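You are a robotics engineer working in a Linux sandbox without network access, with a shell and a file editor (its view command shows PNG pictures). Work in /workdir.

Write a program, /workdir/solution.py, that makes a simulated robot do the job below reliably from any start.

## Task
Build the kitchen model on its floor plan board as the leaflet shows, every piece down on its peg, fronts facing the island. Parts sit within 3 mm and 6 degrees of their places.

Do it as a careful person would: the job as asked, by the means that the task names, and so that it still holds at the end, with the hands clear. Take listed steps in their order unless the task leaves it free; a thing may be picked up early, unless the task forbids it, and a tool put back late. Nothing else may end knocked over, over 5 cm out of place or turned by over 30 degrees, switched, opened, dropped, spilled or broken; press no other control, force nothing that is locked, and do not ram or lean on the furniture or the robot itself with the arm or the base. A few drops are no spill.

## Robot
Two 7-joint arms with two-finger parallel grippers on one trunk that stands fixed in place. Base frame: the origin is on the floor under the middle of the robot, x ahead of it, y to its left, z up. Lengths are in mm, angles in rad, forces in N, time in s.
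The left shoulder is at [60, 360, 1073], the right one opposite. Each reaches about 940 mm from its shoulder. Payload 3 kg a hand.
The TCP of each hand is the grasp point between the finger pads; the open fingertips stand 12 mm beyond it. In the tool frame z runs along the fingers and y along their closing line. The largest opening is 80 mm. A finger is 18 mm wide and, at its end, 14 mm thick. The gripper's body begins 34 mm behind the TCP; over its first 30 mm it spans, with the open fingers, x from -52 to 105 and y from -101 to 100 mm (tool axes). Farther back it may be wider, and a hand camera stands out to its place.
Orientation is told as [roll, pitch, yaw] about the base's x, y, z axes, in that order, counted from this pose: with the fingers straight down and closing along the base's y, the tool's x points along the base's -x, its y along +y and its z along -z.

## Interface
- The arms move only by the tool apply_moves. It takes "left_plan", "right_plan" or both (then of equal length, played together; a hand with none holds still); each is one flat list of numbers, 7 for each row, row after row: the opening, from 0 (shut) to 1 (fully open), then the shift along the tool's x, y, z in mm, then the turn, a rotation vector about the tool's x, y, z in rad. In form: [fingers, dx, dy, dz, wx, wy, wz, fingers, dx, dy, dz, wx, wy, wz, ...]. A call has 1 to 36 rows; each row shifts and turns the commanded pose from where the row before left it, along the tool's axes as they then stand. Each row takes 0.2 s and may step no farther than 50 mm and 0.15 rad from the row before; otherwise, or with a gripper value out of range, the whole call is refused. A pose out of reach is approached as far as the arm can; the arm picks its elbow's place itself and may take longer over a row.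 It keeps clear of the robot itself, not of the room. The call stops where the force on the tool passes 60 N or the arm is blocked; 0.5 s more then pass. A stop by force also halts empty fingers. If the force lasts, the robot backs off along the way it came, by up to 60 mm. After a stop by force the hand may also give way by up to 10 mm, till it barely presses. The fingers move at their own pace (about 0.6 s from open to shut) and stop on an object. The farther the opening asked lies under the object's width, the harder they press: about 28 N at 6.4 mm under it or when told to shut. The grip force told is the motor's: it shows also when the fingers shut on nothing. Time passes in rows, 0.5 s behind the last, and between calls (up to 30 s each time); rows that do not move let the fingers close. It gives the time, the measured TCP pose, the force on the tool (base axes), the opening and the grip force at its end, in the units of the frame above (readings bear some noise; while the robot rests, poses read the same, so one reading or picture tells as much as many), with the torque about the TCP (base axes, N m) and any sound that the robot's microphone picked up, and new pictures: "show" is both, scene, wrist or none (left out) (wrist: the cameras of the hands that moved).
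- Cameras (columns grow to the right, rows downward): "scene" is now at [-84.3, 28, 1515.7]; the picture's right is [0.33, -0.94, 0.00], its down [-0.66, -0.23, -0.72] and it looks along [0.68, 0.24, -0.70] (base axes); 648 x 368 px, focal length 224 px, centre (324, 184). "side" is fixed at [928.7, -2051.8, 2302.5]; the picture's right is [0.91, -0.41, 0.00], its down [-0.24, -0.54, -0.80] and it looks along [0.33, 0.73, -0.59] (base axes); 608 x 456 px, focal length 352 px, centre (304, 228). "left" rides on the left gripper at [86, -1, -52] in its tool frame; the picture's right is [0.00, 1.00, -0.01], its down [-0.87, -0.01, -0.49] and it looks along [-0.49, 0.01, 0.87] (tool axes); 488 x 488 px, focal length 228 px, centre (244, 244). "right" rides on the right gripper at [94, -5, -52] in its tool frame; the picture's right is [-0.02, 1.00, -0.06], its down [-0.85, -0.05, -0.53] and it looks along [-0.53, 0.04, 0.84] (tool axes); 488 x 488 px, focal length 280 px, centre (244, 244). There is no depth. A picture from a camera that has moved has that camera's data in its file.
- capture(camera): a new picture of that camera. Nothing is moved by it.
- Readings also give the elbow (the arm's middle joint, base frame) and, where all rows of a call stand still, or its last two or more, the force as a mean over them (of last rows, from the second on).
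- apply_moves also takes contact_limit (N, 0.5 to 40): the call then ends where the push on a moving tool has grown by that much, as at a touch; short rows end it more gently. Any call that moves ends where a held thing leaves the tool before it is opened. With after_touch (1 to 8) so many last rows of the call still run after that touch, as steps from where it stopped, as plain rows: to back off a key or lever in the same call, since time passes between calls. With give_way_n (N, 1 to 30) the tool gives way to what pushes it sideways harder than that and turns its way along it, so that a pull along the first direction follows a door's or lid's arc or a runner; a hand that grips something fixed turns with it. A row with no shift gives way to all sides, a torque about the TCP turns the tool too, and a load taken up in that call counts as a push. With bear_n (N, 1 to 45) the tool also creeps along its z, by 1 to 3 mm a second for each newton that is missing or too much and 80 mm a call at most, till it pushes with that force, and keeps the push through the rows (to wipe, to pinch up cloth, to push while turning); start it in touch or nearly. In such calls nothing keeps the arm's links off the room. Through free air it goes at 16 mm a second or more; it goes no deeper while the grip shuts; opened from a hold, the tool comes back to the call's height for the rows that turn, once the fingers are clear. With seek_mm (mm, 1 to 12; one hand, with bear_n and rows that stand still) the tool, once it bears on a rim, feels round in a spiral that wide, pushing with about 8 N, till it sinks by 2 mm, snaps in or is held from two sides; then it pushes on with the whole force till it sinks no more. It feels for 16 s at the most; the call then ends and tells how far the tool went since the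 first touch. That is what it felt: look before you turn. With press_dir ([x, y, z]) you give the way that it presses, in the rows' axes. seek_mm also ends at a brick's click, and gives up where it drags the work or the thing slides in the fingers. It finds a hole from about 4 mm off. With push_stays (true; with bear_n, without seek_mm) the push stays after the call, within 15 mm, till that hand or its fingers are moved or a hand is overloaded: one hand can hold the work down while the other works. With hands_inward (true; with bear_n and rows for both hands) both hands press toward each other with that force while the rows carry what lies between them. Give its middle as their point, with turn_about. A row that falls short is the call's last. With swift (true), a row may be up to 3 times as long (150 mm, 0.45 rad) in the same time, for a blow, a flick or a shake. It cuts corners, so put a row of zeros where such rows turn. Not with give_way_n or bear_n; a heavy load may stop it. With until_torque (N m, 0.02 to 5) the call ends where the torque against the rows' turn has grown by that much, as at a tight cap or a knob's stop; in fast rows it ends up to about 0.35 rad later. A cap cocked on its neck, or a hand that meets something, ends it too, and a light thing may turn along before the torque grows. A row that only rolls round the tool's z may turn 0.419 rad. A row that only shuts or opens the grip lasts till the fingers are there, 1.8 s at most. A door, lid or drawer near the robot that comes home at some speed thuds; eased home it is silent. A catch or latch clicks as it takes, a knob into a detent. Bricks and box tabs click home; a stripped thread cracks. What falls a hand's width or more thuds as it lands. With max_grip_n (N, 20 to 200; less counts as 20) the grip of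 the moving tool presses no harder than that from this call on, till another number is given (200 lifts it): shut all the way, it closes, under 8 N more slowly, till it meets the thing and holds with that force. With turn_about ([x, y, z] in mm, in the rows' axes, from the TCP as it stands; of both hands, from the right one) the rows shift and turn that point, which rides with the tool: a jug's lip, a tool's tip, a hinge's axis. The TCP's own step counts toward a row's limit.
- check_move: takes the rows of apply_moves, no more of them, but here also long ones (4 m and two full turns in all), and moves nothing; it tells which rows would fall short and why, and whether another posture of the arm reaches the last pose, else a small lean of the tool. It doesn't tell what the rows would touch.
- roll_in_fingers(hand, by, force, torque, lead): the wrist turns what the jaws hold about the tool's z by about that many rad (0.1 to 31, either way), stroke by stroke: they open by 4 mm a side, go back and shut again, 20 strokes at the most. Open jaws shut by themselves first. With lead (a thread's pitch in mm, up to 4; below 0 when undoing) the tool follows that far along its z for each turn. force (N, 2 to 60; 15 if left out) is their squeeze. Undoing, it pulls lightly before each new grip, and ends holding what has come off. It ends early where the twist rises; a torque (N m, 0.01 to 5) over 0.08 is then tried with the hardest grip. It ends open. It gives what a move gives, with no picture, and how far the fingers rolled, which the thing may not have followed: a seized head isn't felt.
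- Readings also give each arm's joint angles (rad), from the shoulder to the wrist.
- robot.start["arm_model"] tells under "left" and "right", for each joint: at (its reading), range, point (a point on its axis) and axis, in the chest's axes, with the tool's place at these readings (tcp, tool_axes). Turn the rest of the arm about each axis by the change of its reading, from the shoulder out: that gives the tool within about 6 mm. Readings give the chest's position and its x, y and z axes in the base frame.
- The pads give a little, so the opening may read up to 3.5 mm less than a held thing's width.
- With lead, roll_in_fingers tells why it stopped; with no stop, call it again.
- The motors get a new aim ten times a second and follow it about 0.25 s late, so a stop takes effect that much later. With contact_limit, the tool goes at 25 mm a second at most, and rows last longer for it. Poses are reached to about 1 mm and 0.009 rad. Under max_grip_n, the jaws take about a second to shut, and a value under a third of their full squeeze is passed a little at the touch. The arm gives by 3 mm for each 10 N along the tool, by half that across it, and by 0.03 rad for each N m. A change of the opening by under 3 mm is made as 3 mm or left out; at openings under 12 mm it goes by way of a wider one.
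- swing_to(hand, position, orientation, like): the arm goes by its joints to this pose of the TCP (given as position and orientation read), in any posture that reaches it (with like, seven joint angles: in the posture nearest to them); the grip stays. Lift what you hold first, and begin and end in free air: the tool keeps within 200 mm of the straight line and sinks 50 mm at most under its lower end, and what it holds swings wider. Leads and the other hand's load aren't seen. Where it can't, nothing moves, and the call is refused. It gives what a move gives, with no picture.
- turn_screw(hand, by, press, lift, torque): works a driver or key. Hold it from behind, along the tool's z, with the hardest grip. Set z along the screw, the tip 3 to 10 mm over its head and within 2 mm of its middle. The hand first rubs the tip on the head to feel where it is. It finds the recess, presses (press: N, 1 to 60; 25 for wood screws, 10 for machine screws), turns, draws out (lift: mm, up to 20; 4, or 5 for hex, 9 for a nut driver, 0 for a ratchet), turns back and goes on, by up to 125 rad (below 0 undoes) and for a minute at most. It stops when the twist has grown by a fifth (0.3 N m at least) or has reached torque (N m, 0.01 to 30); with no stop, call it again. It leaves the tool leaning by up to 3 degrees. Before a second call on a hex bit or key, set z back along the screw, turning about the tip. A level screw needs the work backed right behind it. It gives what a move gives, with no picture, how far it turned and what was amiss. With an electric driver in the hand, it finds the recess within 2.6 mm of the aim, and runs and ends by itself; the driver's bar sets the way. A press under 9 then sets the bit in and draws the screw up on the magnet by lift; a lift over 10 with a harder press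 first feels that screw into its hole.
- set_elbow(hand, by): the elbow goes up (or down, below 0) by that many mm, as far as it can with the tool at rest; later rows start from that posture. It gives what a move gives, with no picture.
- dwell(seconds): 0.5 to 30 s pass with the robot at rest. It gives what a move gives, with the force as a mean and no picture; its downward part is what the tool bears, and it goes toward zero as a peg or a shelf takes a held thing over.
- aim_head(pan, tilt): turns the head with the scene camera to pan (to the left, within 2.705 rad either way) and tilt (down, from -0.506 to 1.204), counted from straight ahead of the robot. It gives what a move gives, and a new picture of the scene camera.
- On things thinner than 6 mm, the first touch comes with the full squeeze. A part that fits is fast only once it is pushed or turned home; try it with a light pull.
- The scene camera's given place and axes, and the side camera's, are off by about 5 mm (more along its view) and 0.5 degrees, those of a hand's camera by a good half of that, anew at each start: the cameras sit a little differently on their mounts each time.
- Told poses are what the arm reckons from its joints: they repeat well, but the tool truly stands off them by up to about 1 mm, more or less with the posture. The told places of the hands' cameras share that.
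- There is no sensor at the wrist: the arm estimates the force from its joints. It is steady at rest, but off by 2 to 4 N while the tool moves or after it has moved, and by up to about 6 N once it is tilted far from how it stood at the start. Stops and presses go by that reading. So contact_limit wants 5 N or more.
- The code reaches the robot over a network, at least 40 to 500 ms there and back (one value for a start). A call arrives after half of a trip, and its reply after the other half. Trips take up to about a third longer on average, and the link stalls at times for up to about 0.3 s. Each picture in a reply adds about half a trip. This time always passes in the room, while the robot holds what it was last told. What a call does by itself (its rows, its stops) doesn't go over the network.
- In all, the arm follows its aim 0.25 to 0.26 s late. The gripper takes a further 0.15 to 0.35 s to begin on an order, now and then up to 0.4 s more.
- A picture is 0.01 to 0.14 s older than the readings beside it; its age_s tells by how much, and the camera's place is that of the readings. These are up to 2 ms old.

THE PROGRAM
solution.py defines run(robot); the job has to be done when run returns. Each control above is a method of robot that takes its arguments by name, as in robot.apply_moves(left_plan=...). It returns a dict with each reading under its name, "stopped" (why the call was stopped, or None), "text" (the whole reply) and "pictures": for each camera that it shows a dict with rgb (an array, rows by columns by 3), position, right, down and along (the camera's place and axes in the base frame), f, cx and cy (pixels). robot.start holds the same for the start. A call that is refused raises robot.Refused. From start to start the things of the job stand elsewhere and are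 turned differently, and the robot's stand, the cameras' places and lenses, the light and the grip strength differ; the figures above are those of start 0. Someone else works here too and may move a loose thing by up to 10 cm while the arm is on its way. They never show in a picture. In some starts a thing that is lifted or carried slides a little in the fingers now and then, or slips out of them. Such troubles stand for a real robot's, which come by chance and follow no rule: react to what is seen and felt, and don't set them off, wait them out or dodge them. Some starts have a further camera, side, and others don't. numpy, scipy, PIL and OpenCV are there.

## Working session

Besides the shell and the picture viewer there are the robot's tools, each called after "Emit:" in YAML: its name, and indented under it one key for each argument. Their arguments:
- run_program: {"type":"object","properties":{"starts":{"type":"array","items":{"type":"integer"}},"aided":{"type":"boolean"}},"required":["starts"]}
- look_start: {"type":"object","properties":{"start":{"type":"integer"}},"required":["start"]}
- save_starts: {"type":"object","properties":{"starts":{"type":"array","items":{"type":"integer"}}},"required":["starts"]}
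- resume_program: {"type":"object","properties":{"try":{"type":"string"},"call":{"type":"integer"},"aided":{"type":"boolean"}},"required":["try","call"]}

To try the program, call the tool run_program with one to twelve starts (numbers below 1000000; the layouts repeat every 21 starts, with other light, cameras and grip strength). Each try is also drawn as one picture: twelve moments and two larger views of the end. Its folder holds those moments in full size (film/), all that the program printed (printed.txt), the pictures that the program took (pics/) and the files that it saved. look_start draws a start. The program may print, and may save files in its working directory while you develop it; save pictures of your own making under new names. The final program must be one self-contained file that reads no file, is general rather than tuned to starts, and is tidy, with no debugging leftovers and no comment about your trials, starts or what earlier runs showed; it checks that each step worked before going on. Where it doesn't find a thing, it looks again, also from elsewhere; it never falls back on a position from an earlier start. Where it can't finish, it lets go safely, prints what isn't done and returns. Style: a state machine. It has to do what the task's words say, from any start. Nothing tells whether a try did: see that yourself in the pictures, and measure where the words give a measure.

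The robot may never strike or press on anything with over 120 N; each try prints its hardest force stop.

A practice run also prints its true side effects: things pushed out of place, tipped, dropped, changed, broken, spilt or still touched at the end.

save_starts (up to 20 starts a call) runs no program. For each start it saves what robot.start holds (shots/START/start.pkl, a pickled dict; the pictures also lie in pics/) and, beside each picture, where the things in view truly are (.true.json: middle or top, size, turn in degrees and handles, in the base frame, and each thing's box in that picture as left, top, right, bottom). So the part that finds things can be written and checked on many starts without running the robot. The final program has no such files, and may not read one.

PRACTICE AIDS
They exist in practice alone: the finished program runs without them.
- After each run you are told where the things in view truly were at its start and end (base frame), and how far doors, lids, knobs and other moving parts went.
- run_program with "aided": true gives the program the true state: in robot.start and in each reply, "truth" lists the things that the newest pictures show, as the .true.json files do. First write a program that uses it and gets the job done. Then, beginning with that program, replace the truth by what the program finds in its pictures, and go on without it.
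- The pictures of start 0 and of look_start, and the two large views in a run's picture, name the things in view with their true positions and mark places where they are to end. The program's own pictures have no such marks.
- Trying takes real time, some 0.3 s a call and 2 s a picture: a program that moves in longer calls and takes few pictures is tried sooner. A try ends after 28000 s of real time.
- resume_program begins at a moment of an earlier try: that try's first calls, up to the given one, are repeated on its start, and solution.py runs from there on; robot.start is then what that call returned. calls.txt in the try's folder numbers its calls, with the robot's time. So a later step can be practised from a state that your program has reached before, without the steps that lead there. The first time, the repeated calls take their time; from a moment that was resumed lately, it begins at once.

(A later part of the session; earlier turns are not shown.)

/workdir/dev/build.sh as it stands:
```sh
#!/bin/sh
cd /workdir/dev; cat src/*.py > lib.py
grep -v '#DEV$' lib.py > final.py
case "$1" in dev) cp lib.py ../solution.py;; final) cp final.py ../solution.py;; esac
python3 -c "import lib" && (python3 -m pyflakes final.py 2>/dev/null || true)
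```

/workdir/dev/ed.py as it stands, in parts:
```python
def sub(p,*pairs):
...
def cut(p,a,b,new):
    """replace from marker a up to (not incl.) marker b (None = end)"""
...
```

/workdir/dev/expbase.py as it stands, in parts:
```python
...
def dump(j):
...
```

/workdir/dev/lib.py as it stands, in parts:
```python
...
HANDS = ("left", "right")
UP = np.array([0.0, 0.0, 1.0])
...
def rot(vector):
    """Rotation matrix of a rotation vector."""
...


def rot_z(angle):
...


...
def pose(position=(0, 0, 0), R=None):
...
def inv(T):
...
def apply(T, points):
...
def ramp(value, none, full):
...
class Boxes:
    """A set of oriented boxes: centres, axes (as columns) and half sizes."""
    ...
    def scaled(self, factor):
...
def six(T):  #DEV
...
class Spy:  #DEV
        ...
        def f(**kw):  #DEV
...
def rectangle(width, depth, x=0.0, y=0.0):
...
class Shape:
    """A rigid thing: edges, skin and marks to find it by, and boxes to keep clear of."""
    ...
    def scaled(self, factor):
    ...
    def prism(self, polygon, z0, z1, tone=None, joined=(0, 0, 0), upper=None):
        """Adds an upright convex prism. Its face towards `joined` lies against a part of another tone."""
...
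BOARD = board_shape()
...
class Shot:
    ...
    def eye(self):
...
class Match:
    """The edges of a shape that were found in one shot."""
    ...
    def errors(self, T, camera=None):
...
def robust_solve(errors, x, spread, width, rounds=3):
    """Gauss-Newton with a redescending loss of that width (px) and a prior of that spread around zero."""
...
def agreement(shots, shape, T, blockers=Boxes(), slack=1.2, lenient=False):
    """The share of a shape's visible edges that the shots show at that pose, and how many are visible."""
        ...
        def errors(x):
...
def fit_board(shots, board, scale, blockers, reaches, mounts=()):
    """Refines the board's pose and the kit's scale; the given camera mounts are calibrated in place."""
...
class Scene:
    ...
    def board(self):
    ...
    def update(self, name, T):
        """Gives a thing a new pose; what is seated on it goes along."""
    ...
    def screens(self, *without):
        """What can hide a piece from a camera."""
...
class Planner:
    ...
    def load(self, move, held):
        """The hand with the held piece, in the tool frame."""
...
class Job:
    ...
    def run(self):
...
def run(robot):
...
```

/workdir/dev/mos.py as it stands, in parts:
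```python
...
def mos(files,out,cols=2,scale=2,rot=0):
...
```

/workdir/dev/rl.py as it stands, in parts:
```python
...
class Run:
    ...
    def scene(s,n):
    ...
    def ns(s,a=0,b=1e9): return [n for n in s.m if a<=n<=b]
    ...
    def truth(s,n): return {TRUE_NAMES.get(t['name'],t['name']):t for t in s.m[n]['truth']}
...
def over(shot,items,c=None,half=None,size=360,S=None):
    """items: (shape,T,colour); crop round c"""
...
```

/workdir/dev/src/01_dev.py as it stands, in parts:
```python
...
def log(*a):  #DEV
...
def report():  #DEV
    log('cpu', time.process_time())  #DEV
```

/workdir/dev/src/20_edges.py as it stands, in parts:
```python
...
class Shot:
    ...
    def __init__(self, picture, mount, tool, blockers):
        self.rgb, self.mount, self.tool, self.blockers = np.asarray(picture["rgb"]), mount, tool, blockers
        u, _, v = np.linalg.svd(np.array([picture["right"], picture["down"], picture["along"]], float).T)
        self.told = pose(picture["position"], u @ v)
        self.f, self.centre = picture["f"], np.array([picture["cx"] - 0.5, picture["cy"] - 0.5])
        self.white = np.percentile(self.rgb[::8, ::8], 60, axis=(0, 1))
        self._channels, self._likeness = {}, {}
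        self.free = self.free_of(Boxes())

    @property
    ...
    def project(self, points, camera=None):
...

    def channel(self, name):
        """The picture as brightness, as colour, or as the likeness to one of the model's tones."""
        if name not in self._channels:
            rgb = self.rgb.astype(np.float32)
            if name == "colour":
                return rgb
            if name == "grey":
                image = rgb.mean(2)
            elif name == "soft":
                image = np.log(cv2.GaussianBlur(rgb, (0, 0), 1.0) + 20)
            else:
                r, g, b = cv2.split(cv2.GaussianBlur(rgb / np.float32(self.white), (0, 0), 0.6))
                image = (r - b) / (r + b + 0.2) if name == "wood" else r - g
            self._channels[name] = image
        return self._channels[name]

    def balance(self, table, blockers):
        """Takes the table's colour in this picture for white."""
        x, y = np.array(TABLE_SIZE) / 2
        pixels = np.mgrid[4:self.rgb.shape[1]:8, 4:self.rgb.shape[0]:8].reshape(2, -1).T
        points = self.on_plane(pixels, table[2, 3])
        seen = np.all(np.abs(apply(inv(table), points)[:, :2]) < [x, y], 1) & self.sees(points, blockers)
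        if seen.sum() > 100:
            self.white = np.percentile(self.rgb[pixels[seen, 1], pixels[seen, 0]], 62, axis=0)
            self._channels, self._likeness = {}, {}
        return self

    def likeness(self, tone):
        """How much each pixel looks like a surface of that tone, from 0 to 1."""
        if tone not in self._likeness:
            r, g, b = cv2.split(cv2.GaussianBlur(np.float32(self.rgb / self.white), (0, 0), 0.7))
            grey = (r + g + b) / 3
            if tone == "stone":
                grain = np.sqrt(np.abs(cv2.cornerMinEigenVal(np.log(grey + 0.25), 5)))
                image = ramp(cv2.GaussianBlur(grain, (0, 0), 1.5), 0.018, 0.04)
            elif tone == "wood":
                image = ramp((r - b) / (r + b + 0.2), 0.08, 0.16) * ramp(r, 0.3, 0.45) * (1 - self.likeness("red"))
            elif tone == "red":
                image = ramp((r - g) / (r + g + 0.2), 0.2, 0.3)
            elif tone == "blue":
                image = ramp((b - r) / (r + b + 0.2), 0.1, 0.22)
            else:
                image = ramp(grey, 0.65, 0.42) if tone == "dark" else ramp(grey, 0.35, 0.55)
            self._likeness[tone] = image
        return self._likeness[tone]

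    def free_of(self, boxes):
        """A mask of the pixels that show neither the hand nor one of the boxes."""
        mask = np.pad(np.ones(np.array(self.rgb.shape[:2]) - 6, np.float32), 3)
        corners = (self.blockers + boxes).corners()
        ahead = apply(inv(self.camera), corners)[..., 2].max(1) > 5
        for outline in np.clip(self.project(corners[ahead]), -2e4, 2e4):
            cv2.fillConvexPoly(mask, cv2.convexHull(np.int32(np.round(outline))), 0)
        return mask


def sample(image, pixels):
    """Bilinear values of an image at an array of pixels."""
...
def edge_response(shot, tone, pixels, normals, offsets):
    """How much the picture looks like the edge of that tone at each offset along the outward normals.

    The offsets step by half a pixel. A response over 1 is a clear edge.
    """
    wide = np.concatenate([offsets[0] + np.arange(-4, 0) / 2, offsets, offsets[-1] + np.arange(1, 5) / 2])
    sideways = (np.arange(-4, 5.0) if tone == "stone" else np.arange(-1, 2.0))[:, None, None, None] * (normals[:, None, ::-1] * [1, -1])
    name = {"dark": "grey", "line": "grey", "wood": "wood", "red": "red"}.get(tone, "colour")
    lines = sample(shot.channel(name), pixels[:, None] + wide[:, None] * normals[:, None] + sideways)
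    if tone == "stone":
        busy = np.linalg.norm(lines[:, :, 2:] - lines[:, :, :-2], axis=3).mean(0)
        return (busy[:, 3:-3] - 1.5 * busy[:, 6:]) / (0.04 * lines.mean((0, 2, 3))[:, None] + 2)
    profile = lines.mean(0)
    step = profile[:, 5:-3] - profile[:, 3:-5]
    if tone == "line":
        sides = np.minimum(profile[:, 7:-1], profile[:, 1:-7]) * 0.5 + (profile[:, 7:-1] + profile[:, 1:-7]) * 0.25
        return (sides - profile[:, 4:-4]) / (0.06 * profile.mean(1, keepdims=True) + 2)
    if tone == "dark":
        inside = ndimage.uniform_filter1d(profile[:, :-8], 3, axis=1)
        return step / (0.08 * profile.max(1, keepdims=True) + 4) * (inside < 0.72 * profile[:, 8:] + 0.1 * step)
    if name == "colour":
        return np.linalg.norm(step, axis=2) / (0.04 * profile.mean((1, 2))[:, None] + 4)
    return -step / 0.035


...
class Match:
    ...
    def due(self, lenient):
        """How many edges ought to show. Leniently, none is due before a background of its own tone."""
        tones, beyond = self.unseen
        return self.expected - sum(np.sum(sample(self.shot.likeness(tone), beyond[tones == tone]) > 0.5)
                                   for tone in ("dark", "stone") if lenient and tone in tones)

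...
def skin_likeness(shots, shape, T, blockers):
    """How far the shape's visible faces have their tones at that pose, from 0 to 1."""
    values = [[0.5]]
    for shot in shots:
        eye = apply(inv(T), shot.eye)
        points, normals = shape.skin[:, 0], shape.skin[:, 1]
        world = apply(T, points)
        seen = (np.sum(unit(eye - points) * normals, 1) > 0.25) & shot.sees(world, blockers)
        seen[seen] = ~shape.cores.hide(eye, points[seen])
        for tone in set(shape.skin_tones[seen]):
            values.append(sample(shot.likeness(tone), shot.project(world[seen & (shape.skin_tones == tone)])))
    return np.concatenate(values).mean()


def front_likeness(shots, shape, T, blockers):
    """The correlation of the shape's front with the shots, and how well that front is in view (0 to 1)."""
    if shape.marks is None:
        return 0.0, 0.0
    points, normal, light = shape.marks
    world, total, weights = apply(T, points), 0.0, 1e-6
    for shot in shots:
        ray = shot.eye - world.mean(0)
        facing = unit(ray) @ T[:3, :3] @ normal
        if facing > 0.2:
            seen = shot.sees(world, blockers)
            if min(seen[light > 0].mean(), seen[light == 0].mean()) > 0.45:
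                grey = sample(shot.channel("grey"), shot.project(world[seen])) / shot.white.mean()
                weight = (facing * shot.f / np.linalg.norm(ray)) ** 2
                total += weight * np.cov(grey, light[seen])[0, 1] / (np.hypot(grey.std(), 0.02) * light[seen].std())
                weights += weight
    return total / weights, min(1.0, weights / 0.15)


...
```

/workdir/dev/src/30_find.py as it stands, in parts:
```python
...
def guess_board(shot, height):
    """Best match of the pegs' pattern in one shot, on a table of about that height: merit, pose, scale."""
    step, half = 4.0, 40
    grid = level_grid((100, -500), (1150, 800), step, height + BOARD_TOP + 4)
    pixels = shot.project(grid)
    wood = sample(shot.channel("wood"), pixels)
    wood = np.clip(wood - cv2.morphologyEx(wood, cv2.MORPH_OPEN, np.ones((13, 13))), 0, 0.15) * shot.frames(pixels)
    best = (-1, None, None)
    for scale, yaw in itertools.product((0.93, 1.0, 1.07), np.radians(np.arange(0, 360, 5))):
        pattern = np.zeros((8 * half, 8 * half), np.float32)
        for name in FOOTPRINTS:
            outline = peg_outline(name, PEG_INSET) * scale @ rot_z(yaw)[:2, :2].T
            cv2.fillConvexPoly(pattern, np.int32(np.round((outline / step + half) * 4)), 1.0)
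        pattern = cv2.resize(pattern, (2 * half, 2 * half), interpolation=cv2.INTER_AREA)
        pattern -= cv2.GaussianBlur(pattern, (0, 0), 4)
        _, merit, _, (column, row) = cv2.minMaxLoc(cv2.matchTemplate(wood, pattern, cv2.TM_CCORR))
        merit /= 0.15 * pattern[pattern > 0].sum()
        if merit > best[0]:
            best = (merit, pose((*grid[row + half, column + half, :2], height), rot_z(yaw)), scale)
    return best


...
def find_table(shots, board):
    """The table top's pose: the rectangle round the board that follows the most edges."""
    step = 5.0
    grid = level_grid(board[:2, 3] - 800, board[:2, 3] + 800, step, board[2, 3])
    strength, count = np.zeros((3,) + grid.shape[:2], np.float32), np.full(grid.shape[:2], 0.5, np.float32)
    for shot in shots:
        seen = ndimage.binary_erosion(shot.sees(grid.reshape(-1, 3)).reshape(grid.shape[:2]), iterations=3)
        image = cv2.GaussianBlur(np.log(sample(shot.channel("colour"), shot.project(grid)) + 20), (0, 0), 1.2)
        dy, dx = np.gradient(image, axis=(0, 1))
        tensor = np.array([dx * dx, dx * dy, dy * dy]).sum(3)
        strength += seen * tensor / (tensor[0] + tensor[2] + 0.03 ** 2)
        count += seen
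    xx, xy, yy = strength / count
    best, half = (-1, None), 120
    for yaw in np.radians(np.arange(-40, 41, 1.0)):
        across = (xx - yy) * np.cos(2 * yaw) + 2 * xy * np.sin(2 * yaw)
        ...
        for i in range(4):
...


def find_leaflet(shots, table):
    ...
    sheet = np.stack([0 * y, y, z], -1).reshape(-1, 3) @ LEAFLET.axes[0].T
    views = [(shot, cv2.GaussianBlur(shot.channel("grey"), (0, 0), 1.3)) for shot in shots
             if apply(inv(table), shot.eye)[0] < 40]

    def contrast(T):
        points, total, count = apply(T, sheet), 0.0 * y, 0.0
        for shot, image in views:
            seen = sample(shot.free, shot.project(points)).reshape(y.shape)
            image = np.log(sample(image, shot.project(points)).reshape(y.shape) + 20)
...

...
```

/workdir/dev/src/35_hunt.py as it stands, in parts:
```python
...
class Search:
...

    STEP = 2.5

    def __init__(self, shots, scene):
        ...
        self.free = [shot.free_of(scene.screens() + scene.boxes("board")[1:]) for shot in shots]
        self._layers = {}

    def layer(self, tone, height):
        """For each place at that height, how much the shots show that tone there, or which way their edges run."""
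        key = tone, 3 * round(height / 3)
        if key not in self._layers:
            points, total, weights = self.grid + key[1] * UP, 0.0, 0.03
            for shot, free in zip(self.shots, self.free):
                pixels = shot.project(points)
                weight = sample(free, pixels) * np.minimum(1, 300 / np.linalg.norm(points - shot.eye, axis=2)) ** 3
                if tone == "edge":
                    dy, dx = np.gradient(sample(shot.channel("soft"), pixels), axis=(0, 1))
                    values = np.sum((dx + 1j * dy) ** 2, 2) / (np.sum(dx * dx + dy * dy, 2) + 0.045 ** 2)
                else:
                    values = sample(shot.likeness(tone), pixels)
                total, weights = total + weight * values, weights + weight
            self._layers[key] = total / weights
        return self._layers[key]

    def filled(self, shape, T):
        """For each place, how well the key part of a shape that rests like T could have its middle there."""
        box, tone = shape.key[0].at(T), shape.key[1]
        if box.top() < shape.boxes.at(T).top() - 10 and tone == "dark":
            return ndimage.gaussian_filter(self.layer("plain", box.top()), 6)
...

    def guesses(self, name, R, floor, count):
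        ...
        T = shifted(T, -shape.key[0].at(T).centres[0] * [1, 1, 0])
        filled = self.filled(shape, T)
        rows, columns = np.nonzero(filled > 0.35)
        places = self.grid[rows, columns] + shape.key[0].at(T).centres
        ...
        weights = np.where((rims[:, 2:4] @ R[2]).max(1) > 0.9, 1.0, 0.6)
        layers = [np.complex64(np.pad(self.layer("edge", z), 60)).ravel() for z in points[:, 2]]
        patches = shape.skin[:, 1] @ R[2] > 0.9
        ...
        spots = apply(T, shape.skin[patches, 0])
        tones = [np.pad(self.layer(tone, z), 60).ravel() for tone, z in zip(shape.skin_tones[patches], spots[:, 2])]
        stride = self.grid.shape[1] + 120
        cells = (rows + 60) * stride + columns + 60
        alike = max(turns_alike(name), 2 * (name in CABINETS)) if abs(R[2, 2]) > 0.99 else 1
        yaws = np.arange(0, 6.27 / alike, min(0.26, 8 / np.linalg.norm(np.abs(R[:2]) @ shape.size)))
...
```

```bash
cd /workdir/dev && cat > /tmp/e.py <<'E'
import sys; sys.path.insert(0,'/workdir/dev')
from ed import *
cut('20_edges.py','    def channel','    def balance','''    def channel(self, name, pixels):
        """The colour, brightness, woodiness or redness at these pixels."""
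        if name == "colour":
            return np.float32(sample(self.rgb, pixels))
        step = np.float32(0.01 if name == "grey" else 0.0002)
        if name not in self._channels:
            r, g, b = cv2.split(cv2.GaussianBlur(self.rgb / np.float32(self.white), (0, 0), 0.6))
            image = self.rgb.mean(2) if name == "grey" else (r - b) / (r + b + 0.2) if name == "wood" else r - g
            self._channels[name] = np.int16(image / step)
        return step * sample(self._channels[name], pixels)

''')
sub('20_edges.py','''        self.free = self.free_of(Boxes())
''','','''    def likeness(self, tone):
        """How much each pixel looks like a surface of that tone, from 0 to 1."""''','''    def likeness(self, tone, pixels):
        """How much these pixels look like a surface of that tone, from 0 to 1."""''',
'''            grey = (r + g + b) / 3
''','''            grey, red = (r + g + b) / 3, ramp((r - g) / (r + g + 0.2), 0.2, 0.3)
''','(1 - self.likeness("red"))','(1 - red)','''                image = ramp((r - g) / (r + g + 0.2), 0.2, 0.3)
''','''                image = red
''','''            self._likeness[tone] = image
        return self._likeness[tone]
''','''            self._likeness[tone] = np.uint8(255 * image + 0.5)
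        return sample(self._likeness[tone], pixels) / np.float32(255)
''','- 6, np.float32), 3)','- 6, np.uint8), 3)',
'sample(shot.channel(name), pixels[:, None]','shot.channel(name, pixels[:, None]',
'sample(self.shot.likeness(tone), beyond','self.shot.likeness(tone, beyond',
'sample(shot.likeness(tone), shot.project','shot.likeness(tone, shot.project',
'sample(shot.channel("grey"), shot.project','shot.channel("grey", shot.project')
sub('30_find.py','sample(shot.channel("wood"), pixels)','shot.channel("wood", pixels)','sample(shot.channel("colour"), shot','shot.channel("colour", shot',
'''[(shot, cv2.GaussianBlur(shot.channel("grey"), (0, 0), 1.3)) for shot in shots
             if''','''[(shot, shot.free_of(Boxes()), cv2.GaussianBlur(np.float32(shot.rgb.mean(2)), (0, 0), 1.3))
             for shot in shots if''','for shot, image in views','for shot, free, image in views','sample(shot.free, ','sample(free, ')
cut('35_hunt.py','    def layer','    def filled','''    def layer(self, tone, height):
        """For each place at that height, how much the shots show that tone there, or which way their edges run.

        The map has an empty margin round the grid.
        """
        key = tone, 3 * round(height / 3)
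        if key not in self._layers:
            points, total, weights = self.grid + key[1] * UP, 0.0, 0.03
            for shot, free, soft in zip(self.shots, self.free, self.soft):
                pixels = shot.project(points)
                weight = sample(free, pixels) * np.minimum(1, 300 / np.linalg.norm(points - shot.eye, axis=2)) ** 3
                if tone == "edge":
                    dy, dx = np.gradient(np.log(np.float32(sample(soft, pixels)) + 20), axis=(0, 1))
                    values = np.sum((dx + 1j * dy) ** 2, 2) / (np.sum(dx * dx + dy * dy, 2) + 0.045 ** 2)
                else:
                    values = shot.likeness(tone, pixels)
                total, weights = total + weight * values, weights + weight
            self._layers[key] = np.pad(total / weights, self.MARGIN).astype(np.complex64 if tone == "edge" else np.float32)
        return self._layers[key]

''')
sub('35_hunt.py','    STEP = 2.5\n','    STEP, MARGIN = 2.5, 60\n','''        self._layers = {}
''','''        self.soft = [cv2.GaussianBlur(shot.rgb, (0, 0), 1.0) for shot in shots]
        self._layers = {}
''','''        filled = self.filled(shape, T)
''','''        filled = self.filled(shape, T)[self.MARGIN:-self.MARGIN, self.MARGIN:-self.MARGIN]
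''','np.complex64(np.pad(self.layer("edge", z), 60)).ravel()','self.layer("edge", z).ravel()','np.pad(self.layer(tone, z), 60).ravel()','self.layer(tone, z).ravel()',
'''+ 120
        cells = (rows + 60) * stride + columns + 60''','''+ 2 * self.MARGIN
        cells = (rows + self.MARGIN) * stride + columns + self.MARGIN''')
sub('01_dev.py',"log('cpu', time.process_time())","import resource; log('cpu', time.process_time(), resource.getrusage(0).ru_maxrss // 1024)")
E
python3 /tmp/e.py && sh build.sh; python3 t17.py 013_start4; python3 sm.py '013_start2' 250 1500 250
```

```text
start 109 0.6
shots 125 0.9
planner 128 1.5
leaflet 147 1.7
find 280 22.4
plan 280 23.1
18 {}
##### 013_start2
81 SEARCH L23 unsure [pantry, drawers] missing [] L4 unsure [drawers] missing [] L3 found [corner, narrow cabinet, drawers, dishwasher, sink, wide cabinet] unsure [drawers] missing [] L3 found [corner, narrow cabinet, drawers, dishwasher, sink, wide 
281 #164 corner L E#171[corn 3.4 -4.5 -0.3 y-1 t0/0] ~#177 H [ 2.5 -0.9 0.9] E#177[corn 2.7 0.5 1.0 y0 t1/0] E#180[corn 2.7 -0.7 1.2 y-0 t0/1] (0.3,0.1:0.9) E#186[corn 2.5 -0.5 0.1 y-0 t0/0]
330 #186 microwave L>tbl E#190[micr 2.2 0.9 0.2 y-1 t0/0] E#194[micr 2.8 0.8 0.2 y-0 t0/0] E#199[micr 1.9 -0.7 0.2 y0 t0/1] E#202[micr 2.2 -0.7 -0.3 y0 t0/1] E#207[micr 1.9 -1.3 0.2 y-1 t0/0]
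360 #207 pantry L>tbl E#211[pant 2.4 -0.8 0.2 y-2 t0/0] E#215[pant 3.0 -1.1 0.2 y-1 t0/0] E#224[pant -0.8 -1.8 -0.2 y0 t0/0]
393 #229 narrow cabinet L E#236[narr 2.4 2.0 -0.3 y2 t0/0] E#242[narr 0.5 2.7 0.2 y1 t0/0] ~#245 L [ 2.3 -2. 1. ] E#248[narr 0.6 2.6 0.8 y0 t0/0] ~#251 L [ 2.4 -3.1 0.3] ~#254 H [ 1.1 -1.8 0.2] E#254[narr 0.4 1.5 1.7 y1 t0/0] ~#257 L [ 1.5 -0.7 0.4] 
446 #264 fridge L>tbl
482 #285 oven L>tbl E#293[oven 1.0 -2.1 0.2 y0 t0/0] E#299[oven 2.0 -1.5 0.1 y0 t0/0] E#302[oven 1.6 -2.3 -0.1 y0 t0/0] E#307[oven 0.5 -1.7 0.2 y-1 t0/0]
520 #307 drawers L>tbl E#321[draw 2.1 1.3 -0.2 y-0 t0/0] E#324[draw 2.3 0.1 -0.4 y-0 t0/0]
560 SEARCH L7 found [drawers] unsure [] missing []
593 #351 drawers L E#359[draw -2.6 -0.8 -0.3 y-2 t0/0] ~#366 H [ 1.4 -0.5 0.7] (0.0,-0.2:6.7) (-1.2,0.1:8.3) MOVED#374[narrow cabinet 0 2 1 y0 t4] (1.7,0.2:6.7) MOVED#378[narrow cabinet 0 -1 -1 y0 t0] E#383[boar 0.2 1.8 -0.4 y0 t0/0] (0.2,1.6:0.9)
663 #388 dishwasher L E#392[dish 0.9 -2.0 -0.3 y-1 t0/0] E#396[dish 5.1 -6.5 -0.3 y-0 t0/0] E#402[dish 7.0 0.1 -0.3 y-0 t0/0] E#405[dish 7.7 0.2 -0.2 y0 t0/0] E#405[boar 1.8 -1.6 -0.4 y0 t0/0] (-0.4,-0.1:6.3) E#411[dish 7.6 0.6 -0.5 y0 t0/0] E#411[bo
721 #424 sink L E#428[sink -0.8 -1.8 -0.3 y-1 t0/0] E#432[sink -1.8 -3.4 -0.3 y-0 t0/0] ~#438 H [ 1.6 -1.6 0.8] E#438[sink 1.9 -0.8 0.8 y0 t1/0] E#441[boar 1.1 -1.8 -0.4 y-0 t0/0] (0.1,0.2:0.4) E#447[sink 2.7 -0.3 0.1 y-0 t0/0]
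760 #447 wide cabinet L E#451[wide 0.8 -1.7 -0.3 y-1 t0/0] E#455[wide 1.1 -4.4 -0.3 y-1 t0/0] ~#461 H [ 1.7 -1.6 0.8] E#461[wide 2.8 -0.5 0.9 y-1 t1/0] E#461[boar 0.7 -1.7 -0.4 y-0 t0/0] E#464[wide 2.2 -0.2 2.1 y-0 t0/1] E#464[boar 1.8 -2.4 -0.4 y-0 
815 #487 left stool L>tbl ~#502 H [-7.3 6.7 17.8] E#502[boar 1.8 -1.9 -0.4 y0 t0/0] E#505[boar 1.8 -1.9 -0.4 y0 t0/0]
851 #510 wall L ?#518 drawers 0.256
863 SEARCH L7 found [] unsure [] missing []
891 #539 wall L ?#547 narrow cabinet 0.163 (0.2,0.1:-0.0)
930 SEARCH L7 found [] unsure [] missing []
960 #581 microwave L E#588[micr 1.8 -2.0 0.2 y-0 t0/0] ~#597 L [-1.8 -0.7 -2.2] E#600[micr 0.2 -2.5 0.4 y-0 t0/0] ~#603 L [-1.4 -0.4 -1.3] E#609[micr 1.0 -2.4 0.4 y-0 t0/0] (0.2,-0.1:0.4) E#614[micr -0.1 -2.0 0.7 y-0 t0/0]
1010 #614 fridge L E#617[frid 0.5 -1.8 0.2 y-1 t0/0] E#621[frid 0.7 -2.9 0.2 y-1 t0/0] (0.6,-0.0:-0.0)
1047 #637 oven L ?#640 wide cabinet 0.363
1054 SEARCH L7 found [] unsure [] missing []
1090 #664 oven L E#671[oven 0.6 -2.4 0.2 y-0 t0/0] E#676[oven 0.2 -2.6 1.2 y0 t0/0] E#679[oven 0.3 -2.2 0.0 y0 t0/0] (-0.3,0.1:0.4) E#684[oven 0.2 -2.1 0.7 y-0 t0/0]
1126 #684 pantry L ?#687 sink 0.155 E#687[pant 2.8 -1.0 0.7 y-3 t0/0]
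1131 SEARCH L6 found [] unsure [] missing []
1158 #705 pantry L E#708[pant 2.9 -1.0 0.7 y-3 t0/0] E#712[pant 2.9 -1.3 0.7 y-2 t0/0] ?#718 fridge 0.342 E#718[pant 1.1 -2.6 0.8 y0 t0/0] ?#721 fridge 0.379 E#721[pant 0.6 -2.6 -0.1 y0 t0/0] (0.1,0.5:0.4) E#730[pant -0.6 -1.7 0.7 y0 t0/0]
1200 SEARCH L7 found [] unsure [] missing [] !!#751 CHOOSE no hand can get the narrow cabinet to its peg
1228 SEARCH L7 found [] unsure [] missing [] !!#772 CHOOSE no hand can get the narrow cabinet to its peg
1256 SEARCH L7 found [] unsure [] missing [] !!#794 CHOOSE no hand can get the narrow cabinet to its peg
1293 SEARCH L7 found [] unsure [] missing [] !!#815 CHOOSE no hand can get the narrow cabinet to its peg
1325 SEARCH L7 found [] unsure [] missing [] !!#836 CHOOSE no hand can get the narrow cabinet to its peg
1356 SEARCH L7 found [] unsure [] missing [] !!#857 CHOOSE no hand can get the narrow cabinet to its peg
1390 SEARCH L7 found [] unsure [] missing [] !!#878 CHOOSE no hand can get the narrow cabinet to its peg
1424 SEARCH L7 found [] unsure [] missing [] !!#899 CHOOSE no hand can get the narrow cabinet to its peg
1457 SEARCH L7 found [] unsure [] missing [] !!#923 CHOOSE no hand can get the narrow cabinet to its peg
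```

```bash
cd /workdir/dev; grep -h "^calibrated" ../runs/013_*/log.txt | sed 's/array//g;s/  */ /g' | cut -c1-250; cat > /tmp/v.py <<'E'
import sys; sys.path.insert(0,'/workdir/dev')
from rl import *
R=Run('013_start2');ims=[]
for n,k in ((168,'corner'),(171,'corner'),(177,'corner'),(180,'corner'),(392,'dishwasher'),(396,'dishwasher'),(402,'dishwasher'),(405,'dishwasher')):
    n=R.ns(n-1)[0];S=R.scene(n);sh=R.shot(n);it=[]
    for name,t in R.truth(n).items():
        if name in S.kit and name in S.poses:
            T=pose(R=rot_z(np.radians(t['yaw'])));T[:3,3]=t['centre']-T[:3,:3]@S.kit[name].middle;it.append((S.kit[name],T,(0,255,0)))
    ims.append(over(sh,it,size=400))
mos(ims,'/tmp/o.png',4,1);print(sh.f,sh.centre,sh.rgb.shape,six(inv(sh.tool)@sh.told))
E
python3 /tmp/v.py
```

```text
calibrated [ 0.95 8723. ] [743.78 171.66 736.85 0. 0. -66.28] 0.972 [([-2.95, -3.45, 0.8 , -0. , 0. , 0. ]), ([-0.24, 2.84, -1.27, 0. , 0. , 0. ])]
calibrated [ 0.94 9393. ] [583.36 102.9 746.59 0. 0. -84.14] 0.938 [([ 2.76, 0.44, -4.66, 0.01, -0. , -0.01]), ([-2.2 , 5.69, 5.38, 0.01, -0. , 0. ])]
calibrated [ 0.95 8790. ] [527.56 21.01 730.09 0. 0. -84.36] 0.943 [([ 0.32, -2.66, 3.39, 0. , 0. , 0. ]), ([ 0.91, 0.87, -1.12, 0. , 0. , -0. ])]
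calibrated [ 0.88 9607. ] [612.86 122.11 748.74 0. 0. -65.75] 0.977 [([ 2.34, 1.73, 9.14, 0. , 0. , -0.01]), ([-1.71, -0.47, 5.04, 0. , -0. , -0. ])]
calibrated [ 0.86 8874. ] [718.87 83.72 748.22 0. 0. -81.91] 0.996 [([-1.11, -3.32, -5.14, -0.01, 0. , -0.01]), ([-0.53, 2.71, 2.65, -0. , 0. , 0. ])]
calibrated [ 0.72 8653. ] [683.93 234.11 732.79 0. 0. -83.82] 0.953 [([-3.88, 1.76, -4.96, 0. , 0.01, 0. ]), ([-3.33, 2.36, 3.09, -0.01, 0.01, 0. ])]
calibrated [ 0.89 8767. ] [451.24 103.63 738.09 0. 0. -83.15] 0.929 [([ 0.51, 2.31, 6.3 , 0. , 0. , -0. ]), ([-3.68, 0.37, 0.66, -0.01, -0. , -0. ])]
calibrated [ 0.89 9341. ] [519.91 83.46 731.25 -0. -0. -91.16] 1.061 [([-1.57, -3.54, 1.32, 0. , -0. , -0. ]), ([ 0.49, -0.05, 2.5 , -0. , -0. , -0. ])]
calibrated [ 0.89 8990. ] [672.05 210.2 744.18 0. 0. 18.26] 0.973 [([-3.47, -0.69, 4.26, -0. , 0.01, -0. ]), ([-1.66, 3.59, -8.49, 0. , 0. , -0.01])]
233.6 [243.5 243.5] (488, 488, 3) [ 91.3   -1.63 -52.34 -22.85 -24.22  85.55]
```

View /tmp/o.png

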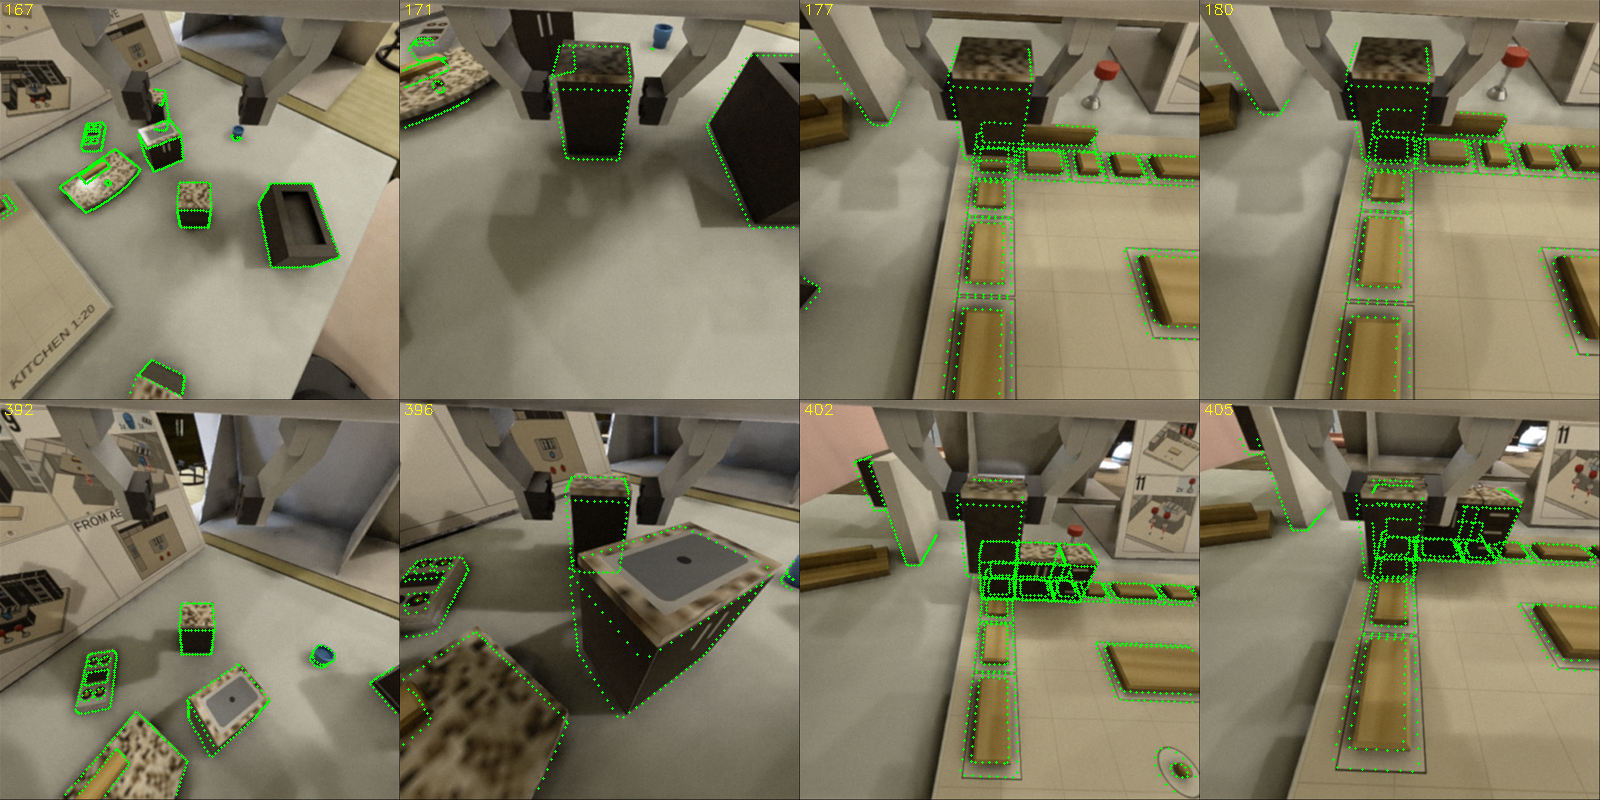

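```bash
cd /workdir/dev; cat > t18.py <<'E'
from rl import *
import lib,os
def tposes(R,n,S):
    out={}
    for name,t in R.truth(n).items():
        if name in S.kit and t['tilt']<1.5 and name not in('rest','slab','wall'):
            T=pose(R=rot_z(np.radians(t['yaw'])));T[:3,3]=t['centre']-T[:3,:3]@S.kit[name].middle;out[name]=T
    return out
def reference(R):
    ref={}
    for h in HANDS:
        ns=[n for n in R.ns()[16:] if R.m[n]['cam']==h];ns=sorted(ns,key=lambda n:R.m[n]['tool'][2,3])[:50]
        m=R.m[ns[0]]['mount'].copy();D=[]
        for n in ns:
            S=R.scene(n);sh=R.shot(n);sh.mount=m;P=tposes(R,n,S);S.poses.update(P);D+=[(sh,S.kit[k],T,S.screens(k)) for k,T in P.items() if k!='board' and np.linalg.norm(T[:3,3]-sh.eye)<300]
        for reach in (8,5,3,2,2):
            M=[(Match(sh,s,T,b,reach),T) for sh,s,T,b in D]
            def err(x): m[:]=x;return np.concatenate([a.errors(T) for a,T in M])
            m[:]=robust_solve(err,m.copy(),np.array([4,4,6,.01,.01,.01]),max(.5*reach,.8))
        ref[h]=m.copy()
    return ref
def tcp_err(R,h,m,ref):
    n=[n for n in R.ns() if R.m[n]['cam']==h][0];L=inv(R.m[n]['tool'])@R.m[n]['told'];f=lambda m:L@pose(m[:3],rot(m[3:]))
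    return apply(f(m)@inv(f(ref)),[0,0,25])-[0,0,25]
if __name__=='__main__':
  for r in sys.argv[1:]:
    R=Run(r);fn=f'/workdir/data/ref{r}.pkl'
    if not os.path.exists(fn): pickle.dump(reference(R),open(fn,'wb'))
    ref=pickle.load(open(fn,'rb'));ns=R.ns()[4:16];S=R.scene(R.ns()[17]);M={h:[R.m[n]['mount'] for n in R.ns()[17:] if R.m[n]['cam']==h][0].copy() for h in HANDS}
    shots=[R.shot(n) for n in ns]
    for s in shots: s.mount=M[R.m[s.n]['cam']]
    a=[tcp_err(R,h,M[h],ref[h]).round(1) for h in HANDS]
    B,sc=fit_board(shots,S.board,S.scale,Boxes(),(4,3,3,2,2,2,1.5,1.5),list(M.values()))
    print(r,*a,'more:',*[tcp_err(R,h,M[h],ref[h]).round(1) for h in HANDS],round(agreement(shots,BOARD.scaled(sc),B)[0],2),np.round([agreement([s],BOARD.scaled(sc),B)[0] for s in shots],1), round(sc-S.scale,4))
E
python3 t18.py 013_start2 013_start4 013_start6 013_start10 013_start18 012_start16 012_start17
```

```text
013_start2 [-1.5 -1.4 -1.4] [ 0.7 -0.4  0.8] more: [-1.3 -1.  -0.5] [0.2 0.4 1. ] 0.73 [0.7 0.8 0.9 0.3 0.7 0.9 0.8 0.9 0.6 0.8 0.7 0.7] -0.0005
013_start4 [-0.5  0.1 -0.1] [0.3 0.3 0.1] more: [-0.5  0.1 -0. ] [0.3 0.3 0.1] 0.89 [0.9 0.7 1.  0.7 0.9 0.8 0.9 0.9 1.  1.  0.9 1. ] 0.0
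013_start6 [-1.3 -0.   0.1] [-0.   0.3  0.1] more: [-1.3 -0.   0.1] [-0.   0.3  0.1] 0.89 [1.  0.9 0.9 0.9 0.9 0.9 0.8 1.  0.9 0.9 0.8 0.9] 0.0
013_start10 [-0.   0.4 -1.4] [-0.7 -0.8 -0.2] more: [-0.   0.4 -1.4] [-0.7 -0.8 -0.2] 0.94 [0.9 1.  0.9 0.9 0.9 1.  0.9 0.9 1.  1.  0.9 1. ] 0.0
013_start18 [0.1 0.1 0.5] [-0.3  0.2  0.1] more: [0.1 0.1 0.5] [-0.3  0.2  0.1] 0.88 [0.9 1.  0.9 0.9 0.9 0.9 0.9 0.7 0.9 0.8 0.9 0.9] -0.0
012_start16 [-0.2  0.2 -0.2] [ 0.3 -0.1 -0.2] more: [-0.2  0.2 -0.2] [ 0.3 -0.1 -0.2] 0.96 [1.  1.  0.9 1.  0.9 1.  0.9 1.  1.  1.  1.  1. ] -0.0
012_start17 [ 0.2  0.1 -0.1] [-0.3 -0.2 -0.2] more: [ 0.2  0.1 -0.1] [-0.3 -0.2 -0.2] 0.95 [1.  0.9 0.9 1.  0.9 0.9 0.9 1.  1.  1.  1.  1. ] 0.0
```

```bash
cd /workdir/dev; cat > t19.py <<'E'
from t18 import *
for r in sys.argv[1:]:
    R=Run(r);ref=pickle.load(open(f'/workdir/data/ref{r}.pkl','rb'));S=R.scene(R.ns()[17]);print(r,{h:np.round(ref[h]*[1,1,1,1e3,1e3,1e3],1) for h in HANDS},six(S.board),R.truth(R.ns()[5])['board']['centre'])
    for n in R.ns()[4:16]:
        sh=R.shot(n);h=R.m[n]['cam'];sh.mount=m=[R.m[k]['mount'] for k in R.ns()[17:] if R.m[k]['cam']==h][0].copy();m0=m.copy()
        for reach in (5,3,2,1.5,1.5):
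            M=Match(sh,S.kit['board'],S.board,Boxes(),reach)
            def err(x): m[:]=x;return M.errors(S.board)
            m[:]=robust_solve(err,m.copy(),np.array([9,9,9,.03,.03,.03]),max(.5*reach,.8))
        print(n,h,sh.f,np.linalg.norm(sh.eye-S.board[:3,3]).round(),np.round(m*[1,1,1,1e3,1e3,1e3],1),round(agreement([sh],S.kit['board'],S.board)[0],2),np.median(np.abs(M.errors(S.board))).round(2))
E
python3 t19.py 013_start2 013_start6; head -30 ../runs/013_start2/calls.txt | tail -12 | cut -c1-150; cat ../runs/013_start2/pics/$(ls ../runs/013_start2/pics | grep 'left.json' | sed -n 6p) | tr -d ' \n' | cut -c1-500
```

```text
013_start2 {'left': array([-1.5, -0.5, -4.4, -0.3, -4.7, -2.7]), 'right': array([-3. ,  4.4,  2.7,  3. ,  5.1,  0.3])} [683.93 234.11 732.79   0.     0.   -83.82] [685.0, 234.0, 746.0]
17 right 264.5 278.0 [-1.7  5.2  2.2  1.3 -2.2  1.3] 0.75 0.48
20 right 264.5 312.0 [ 0.7  2.1  2.6 -9.1 -5.3 -4.1] 0.83 0.41
23 right 264.5 277.0 [-1.5  4.2  2.5 -3.2 -1.1  3.5] 0.98 0.38
26 right 264.5 204.0 [-1.8  2.9  2.5 -5.4 -6.4  2. ] 0.89 0.42
29 right 264.5 280.0 [-1.1  2.7  2.5 -3.5 -1.9  2.9] 0.9 0.28
32 right 264.5 216.0 [-0.   4.4  3.1  1.1 -5.5 -0.2] 0.94 0.2
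38 left 233.6 304.0 [-1.9  0.8 -4.8  0.6 -0.7 -1.3] 0.78 0.41
41 left 233.6 259.0 [-0.1 -0.7 -4.8 -3.8 -7.3 -0.3] 0.88 0.38
44 left 233.6 320.0 [  0.8  -2.2  -5.8  -4.1 -12.2  -0.4] 0.7 0.43
47 left 233.6 321.0 [-1.1  0.7 -4.2 -0.7 -2.9  1.3] 0.83 0.31
50 left 233.6 267.0 [ -3.2  -1.6  -3.  -12.6  -2.9  -1. ] 0.86 0.34
53 left 233.6 297.0 [-1.1 -0.5 -3.  -7.1 -5.5  1.3] 0.79 0.39
013_start6 {'left': array([-1.4, -5.5,  0.8, -3.7, -2.1, -1. ]), 'right': array([ 0.2, -0. ,  2.4, -3.2, -1.6, -3. ])} [519.91  83.46 731.25  -0.    -0.   -91.16] [520.0, 83.0, 746.0]
17 right 275.1 264.0 [-0.   0.6  2.5 -1.6 -1.  -4.3] 0.96 0.31
20 right 275.1 318.0 [ 0.5 -0.9  3.4 -6.5 -2.  -6.1] 0.87 0.4
23 right 275.1 286.0 [-0.7  0.7  2.6 -1.5  1.  -4.1] 0.88 0.39
26 right 275.1 294.0 [-0.4 -0.6  2.5 -5.1  1.1 -2.8] 0.95 0.29
29 right 275.1 254.0 [-0.3 -0.   2.2 -3.2  0.9 -2.5] 0.92 0.28
32 right 275.1 286.0 [ 1.2 -0.3  2.5 -4.3 -4.  -7.8] 0.86 0.24
38 left 234.6 297.0 [-1.2 -5.3  1.8  0.3  1.2 -2. ] 0.9 0.4
41 left 234.6 286.0 [-1.3 -4.5  1.5  2.  -0.7 -1.4] 0.99 0.31
44 left 234.6 330.0 [-1.5 -4.   1.2  3.5 -1.4  0.8] 0.92 0.36
47 left 234.6 325.0 [-0.8 -4.3  1.4  2.4 -3.5 -1.4] 0.88 0.41
50 left 234.6 256.0 [-1.7 -5.8  1.7 -4.4 -2.1 -2.7] 0.87 0.27
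53 left 234.6 286.0 [-0.5 -6.   1.7 -4.7 -4.9 -0.5] 0.89 0.31
19 27.4 s apply_moves
20 27.5 s capture
21 27.8 s check_move
22 30.0 s apply_moves
23 30.1 s capture
24 30.4 s check_move
25 37.0 s apply_moves
26 37.2 s capture
27 37.4 s check_move
28 39.7 s apply_moves
29 39.8 s capture
30 40.0 s check_move
{"position":[624.4,262.4,978.6],"right":[-0.4143,0.8976,-0.1511],"down":[0.7506,0.4308,0.501],"along":[0.5147,0.0942,-0.8522],"f":233.6,"cx":244.0,"cy":244.0,"age_s":0.042}
```

```bash
cd /workdir/dev; cat > /tmp/v.py <<'E'
import sys; sys.path.insert(0,'/workdir/dev')
from rl import *
ims=[]
P=Shape(1.5)
for s in(-1,1): P.prism(rectangle(17.5,14,0,s*47),-6,12,'dark')
for r,i in (('012_start16',5),('012_start17',12),('013_start2',12)):
    R=Run(r);n=R.ns()[i];sh=R.shot(n);sh.mount=pickle.load(open(f'/workdir/data/ref{r}.pkl','rb'))[R.m[n]['cam']];sh.blockers=Boxes()
    for s in(1,-1): ims.append(over(sh,[(P,sh.tool,(0,255,0))],apply(sh.tool,[0,s*47,3]),22,330))
mos(ims,'/tmp/o.png',4,1)
E
python3 /tmp/v.py; cat pf.py | head -30
```

```text
from rl import *
from scipy.optimize import minimize
def stool(p): return Shape(1.5).prism(circle(p[0]),0,p[1],"steel",UP).prism(circle(p[0]),p[1],p[2],"steel",-UP,circle(p[3])).prism(circle(p[4],sides=8),p[2],p[5],"steel").prism(circle(p[6]),p[5],p[7],"plain")
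def bowl(p): return Shape(1.5).prism(circle(p[0]),p[1],p[2],"blue",upper=circle(p[3])).prism(circle(p[4]),0,p[1],"blue")
def hob(p):
    s=Shape(2.5).prism(rectangle(p[0],p[1]),0,p[2],"steel").printed(rectangle(p[3],p[4]),p[2],"dark")
    for x,y in itertools.product((-p[5],p[5]),(-p[6],p[6])): s.printed(circle(p[7],x,y,8),p[2],"dark")
    return s
def fit(make,p,views):
    p=np.array(p,float);T=[v[1] for v in views]
    for it in range(4):
        A=[];b=[]
        for i,(sh,_,sc) in enumerate(views):
            s=make(p).scaled(sc);T[i]=fit_pose([sh],s,T[i],Boxes(),[1,1,0,0,0,0],(4,3,2),pose(apply(T[i],s.middle),sh.camera[:3,:3]))
            m=Match(sh,s,T[i],Boxes(),5-it);idx=np.linalg.norm(s.samples[:,0][None]-m.points[:,None],axis=2).argmin(1)
            e=m.errors(T[i]);J=[]
            for k in range(len(p)):
                s2=make(p+1e-3*np.eye(len(p))[k]).scaled(sc)
                m.points=s2.samples[idx,0] if len(s2.samples)==len(s.samples) else s.samples[idx,0];J.append((m.errors(T[i])-e)/1e-3)
            J=np.array(J).T;P=np.eye(len(e))-m.normals@np.linalg.pinv(m.normals);w=1/np.sqrt(1+(e/(3-it*.7))**2)
            A.append(P@J*w[:,None]);b.append(P@e*w)
        A=np.vstack(A+[np.eye(len(p))]);b=np.concatenate(b+[0*p]);p=p-np.linalg.lstsq(A,b,rcond=None)[0]
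    print(make.__name__,len(views),p,b.std())
def views(name,runs,hi):
    out=[]
    for r,h in zip(runs,hi):
        for n in r.ns(0,h):
            m=r.m[n];S=m['scene']
            for k in (STOOLS if name=='stool' else [name]):
                if S and k in S['poses'] and np.linalg.norm(S['poses'][k][:3,3]-m['told'][:3,3])<200:
```

View /tmp/o.png

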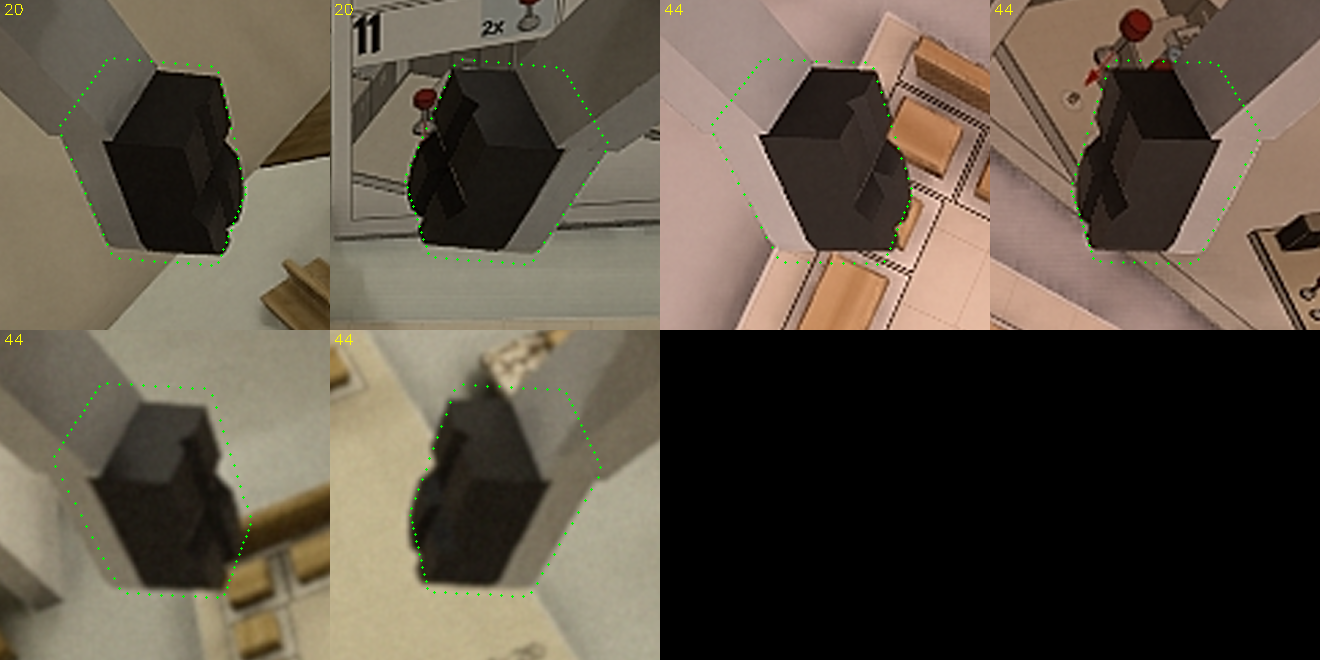

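```bash
cd /workdir/dev; cat > t20.py <<'E'
from t18 import *
def make(p):
    P=Shape(1.53)
    for s in(-1,1): P.prism(rectangle(p[0],p[2]-p[1],0,s*(40+(p[1]+p[2])/2)),p[4],p[5],'dark',upper=rectangle(p[0],p[3]-p[1],0,s*(40+(p[1]+p[3])/2)))
    return P
RS='013_start2 013_start4 013_start6 013_start10 013_start18 012_start16 012_start17'.split()
G=[]
for r in RS:
    R=Run(r);ref=pickle.load(open(f'/workdir/data/ref{r}.pkl','rb'))
    for h in HANDS:
        shots=[R.shot(n) for n in R.ns()[4:16] if R.m[n]['cam']==h]
        for s in shots: s.mount=ref[h];s.blockers=Boxes()
        G.append((shots,np.zeros(3)))
p=np.array([17,0.2,10,9.5,-5,11.])
for it in range(7):
    A=[];b=[];s=make(p)
    for g,(shots,o) in enumerate(G):
        for sh in shots:
            T=sh.tool@pose(o);m=Match(sh,s,T,Boxes(),max(1.5,7-it));idx=np.linalg.norm(s.samples[:,0][None]-m.points[:,None],axis=2).argmin(1);e=m.errors(T);J=np.zeros((len(e),6+3*len(G)))
            for k in range(3): J[:,6+3*g+k]=(m.errors(T@pose(1e-3*np.eye(3)[k]))-e)/1e-3
            for k in range(6): m.points=make(p+1e-4*np.eye(6)[k]).samples[idx,0];J[:,k]=(m.errors(T)-e)/1e-4
            w=1/(1+(e/max(.8,4-it*.7))**2)*.3;A.append(J*w[:,None]);b.append(e*w)
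    O=np.concatenate([o for _,o in G]);A=np.vstack(A+[np.diag([.3]*6+[1.5]*len(O))]);b=np.concatenate(b+[0*p,1.5*O]);d=np.linalg.lstsq(A,b,rcond=None)[0];p-=d[:6]
    for g,(_,o) in enumerate(G): o-=d[6+3*g:9+3*g]
print(p,b.std());print(np.array([[*o,agreement(sh[:1],make(p),sh[0].tool@pose(o))[0]] for sh,o in G]).reshape(-1,8))
E
python3 t20.py
```

```text
[16.31 -0.22  8.69 10.28 -5.11 10.57] 0.10185477133133279
[[ 0.32  0.38  0.46  0.69  0.32 -0.8  -0.6   0.65]
 [ 0.04 -0.14  0.26  0.65 -0.16 -0.25  0.1   0.68]
 [ 0.26 -0.07 -0.28  0.55  0.11 -0.15  0.09  0.66]
 [-0.12 -0.09  0.08  0.54 -0.09  0.43 -0.39  0.66]
 [-0.2   0.09 -0.21  0.68  0.15 -0.24 -0.26  0.44]
 [-0.12 -0.02  0.04  0.55 -0.28  0.05  0.52  0.69]
 [-0.23 -0.17  0.25  0.65  0.01  0.05 -0.07  0.72]]
```

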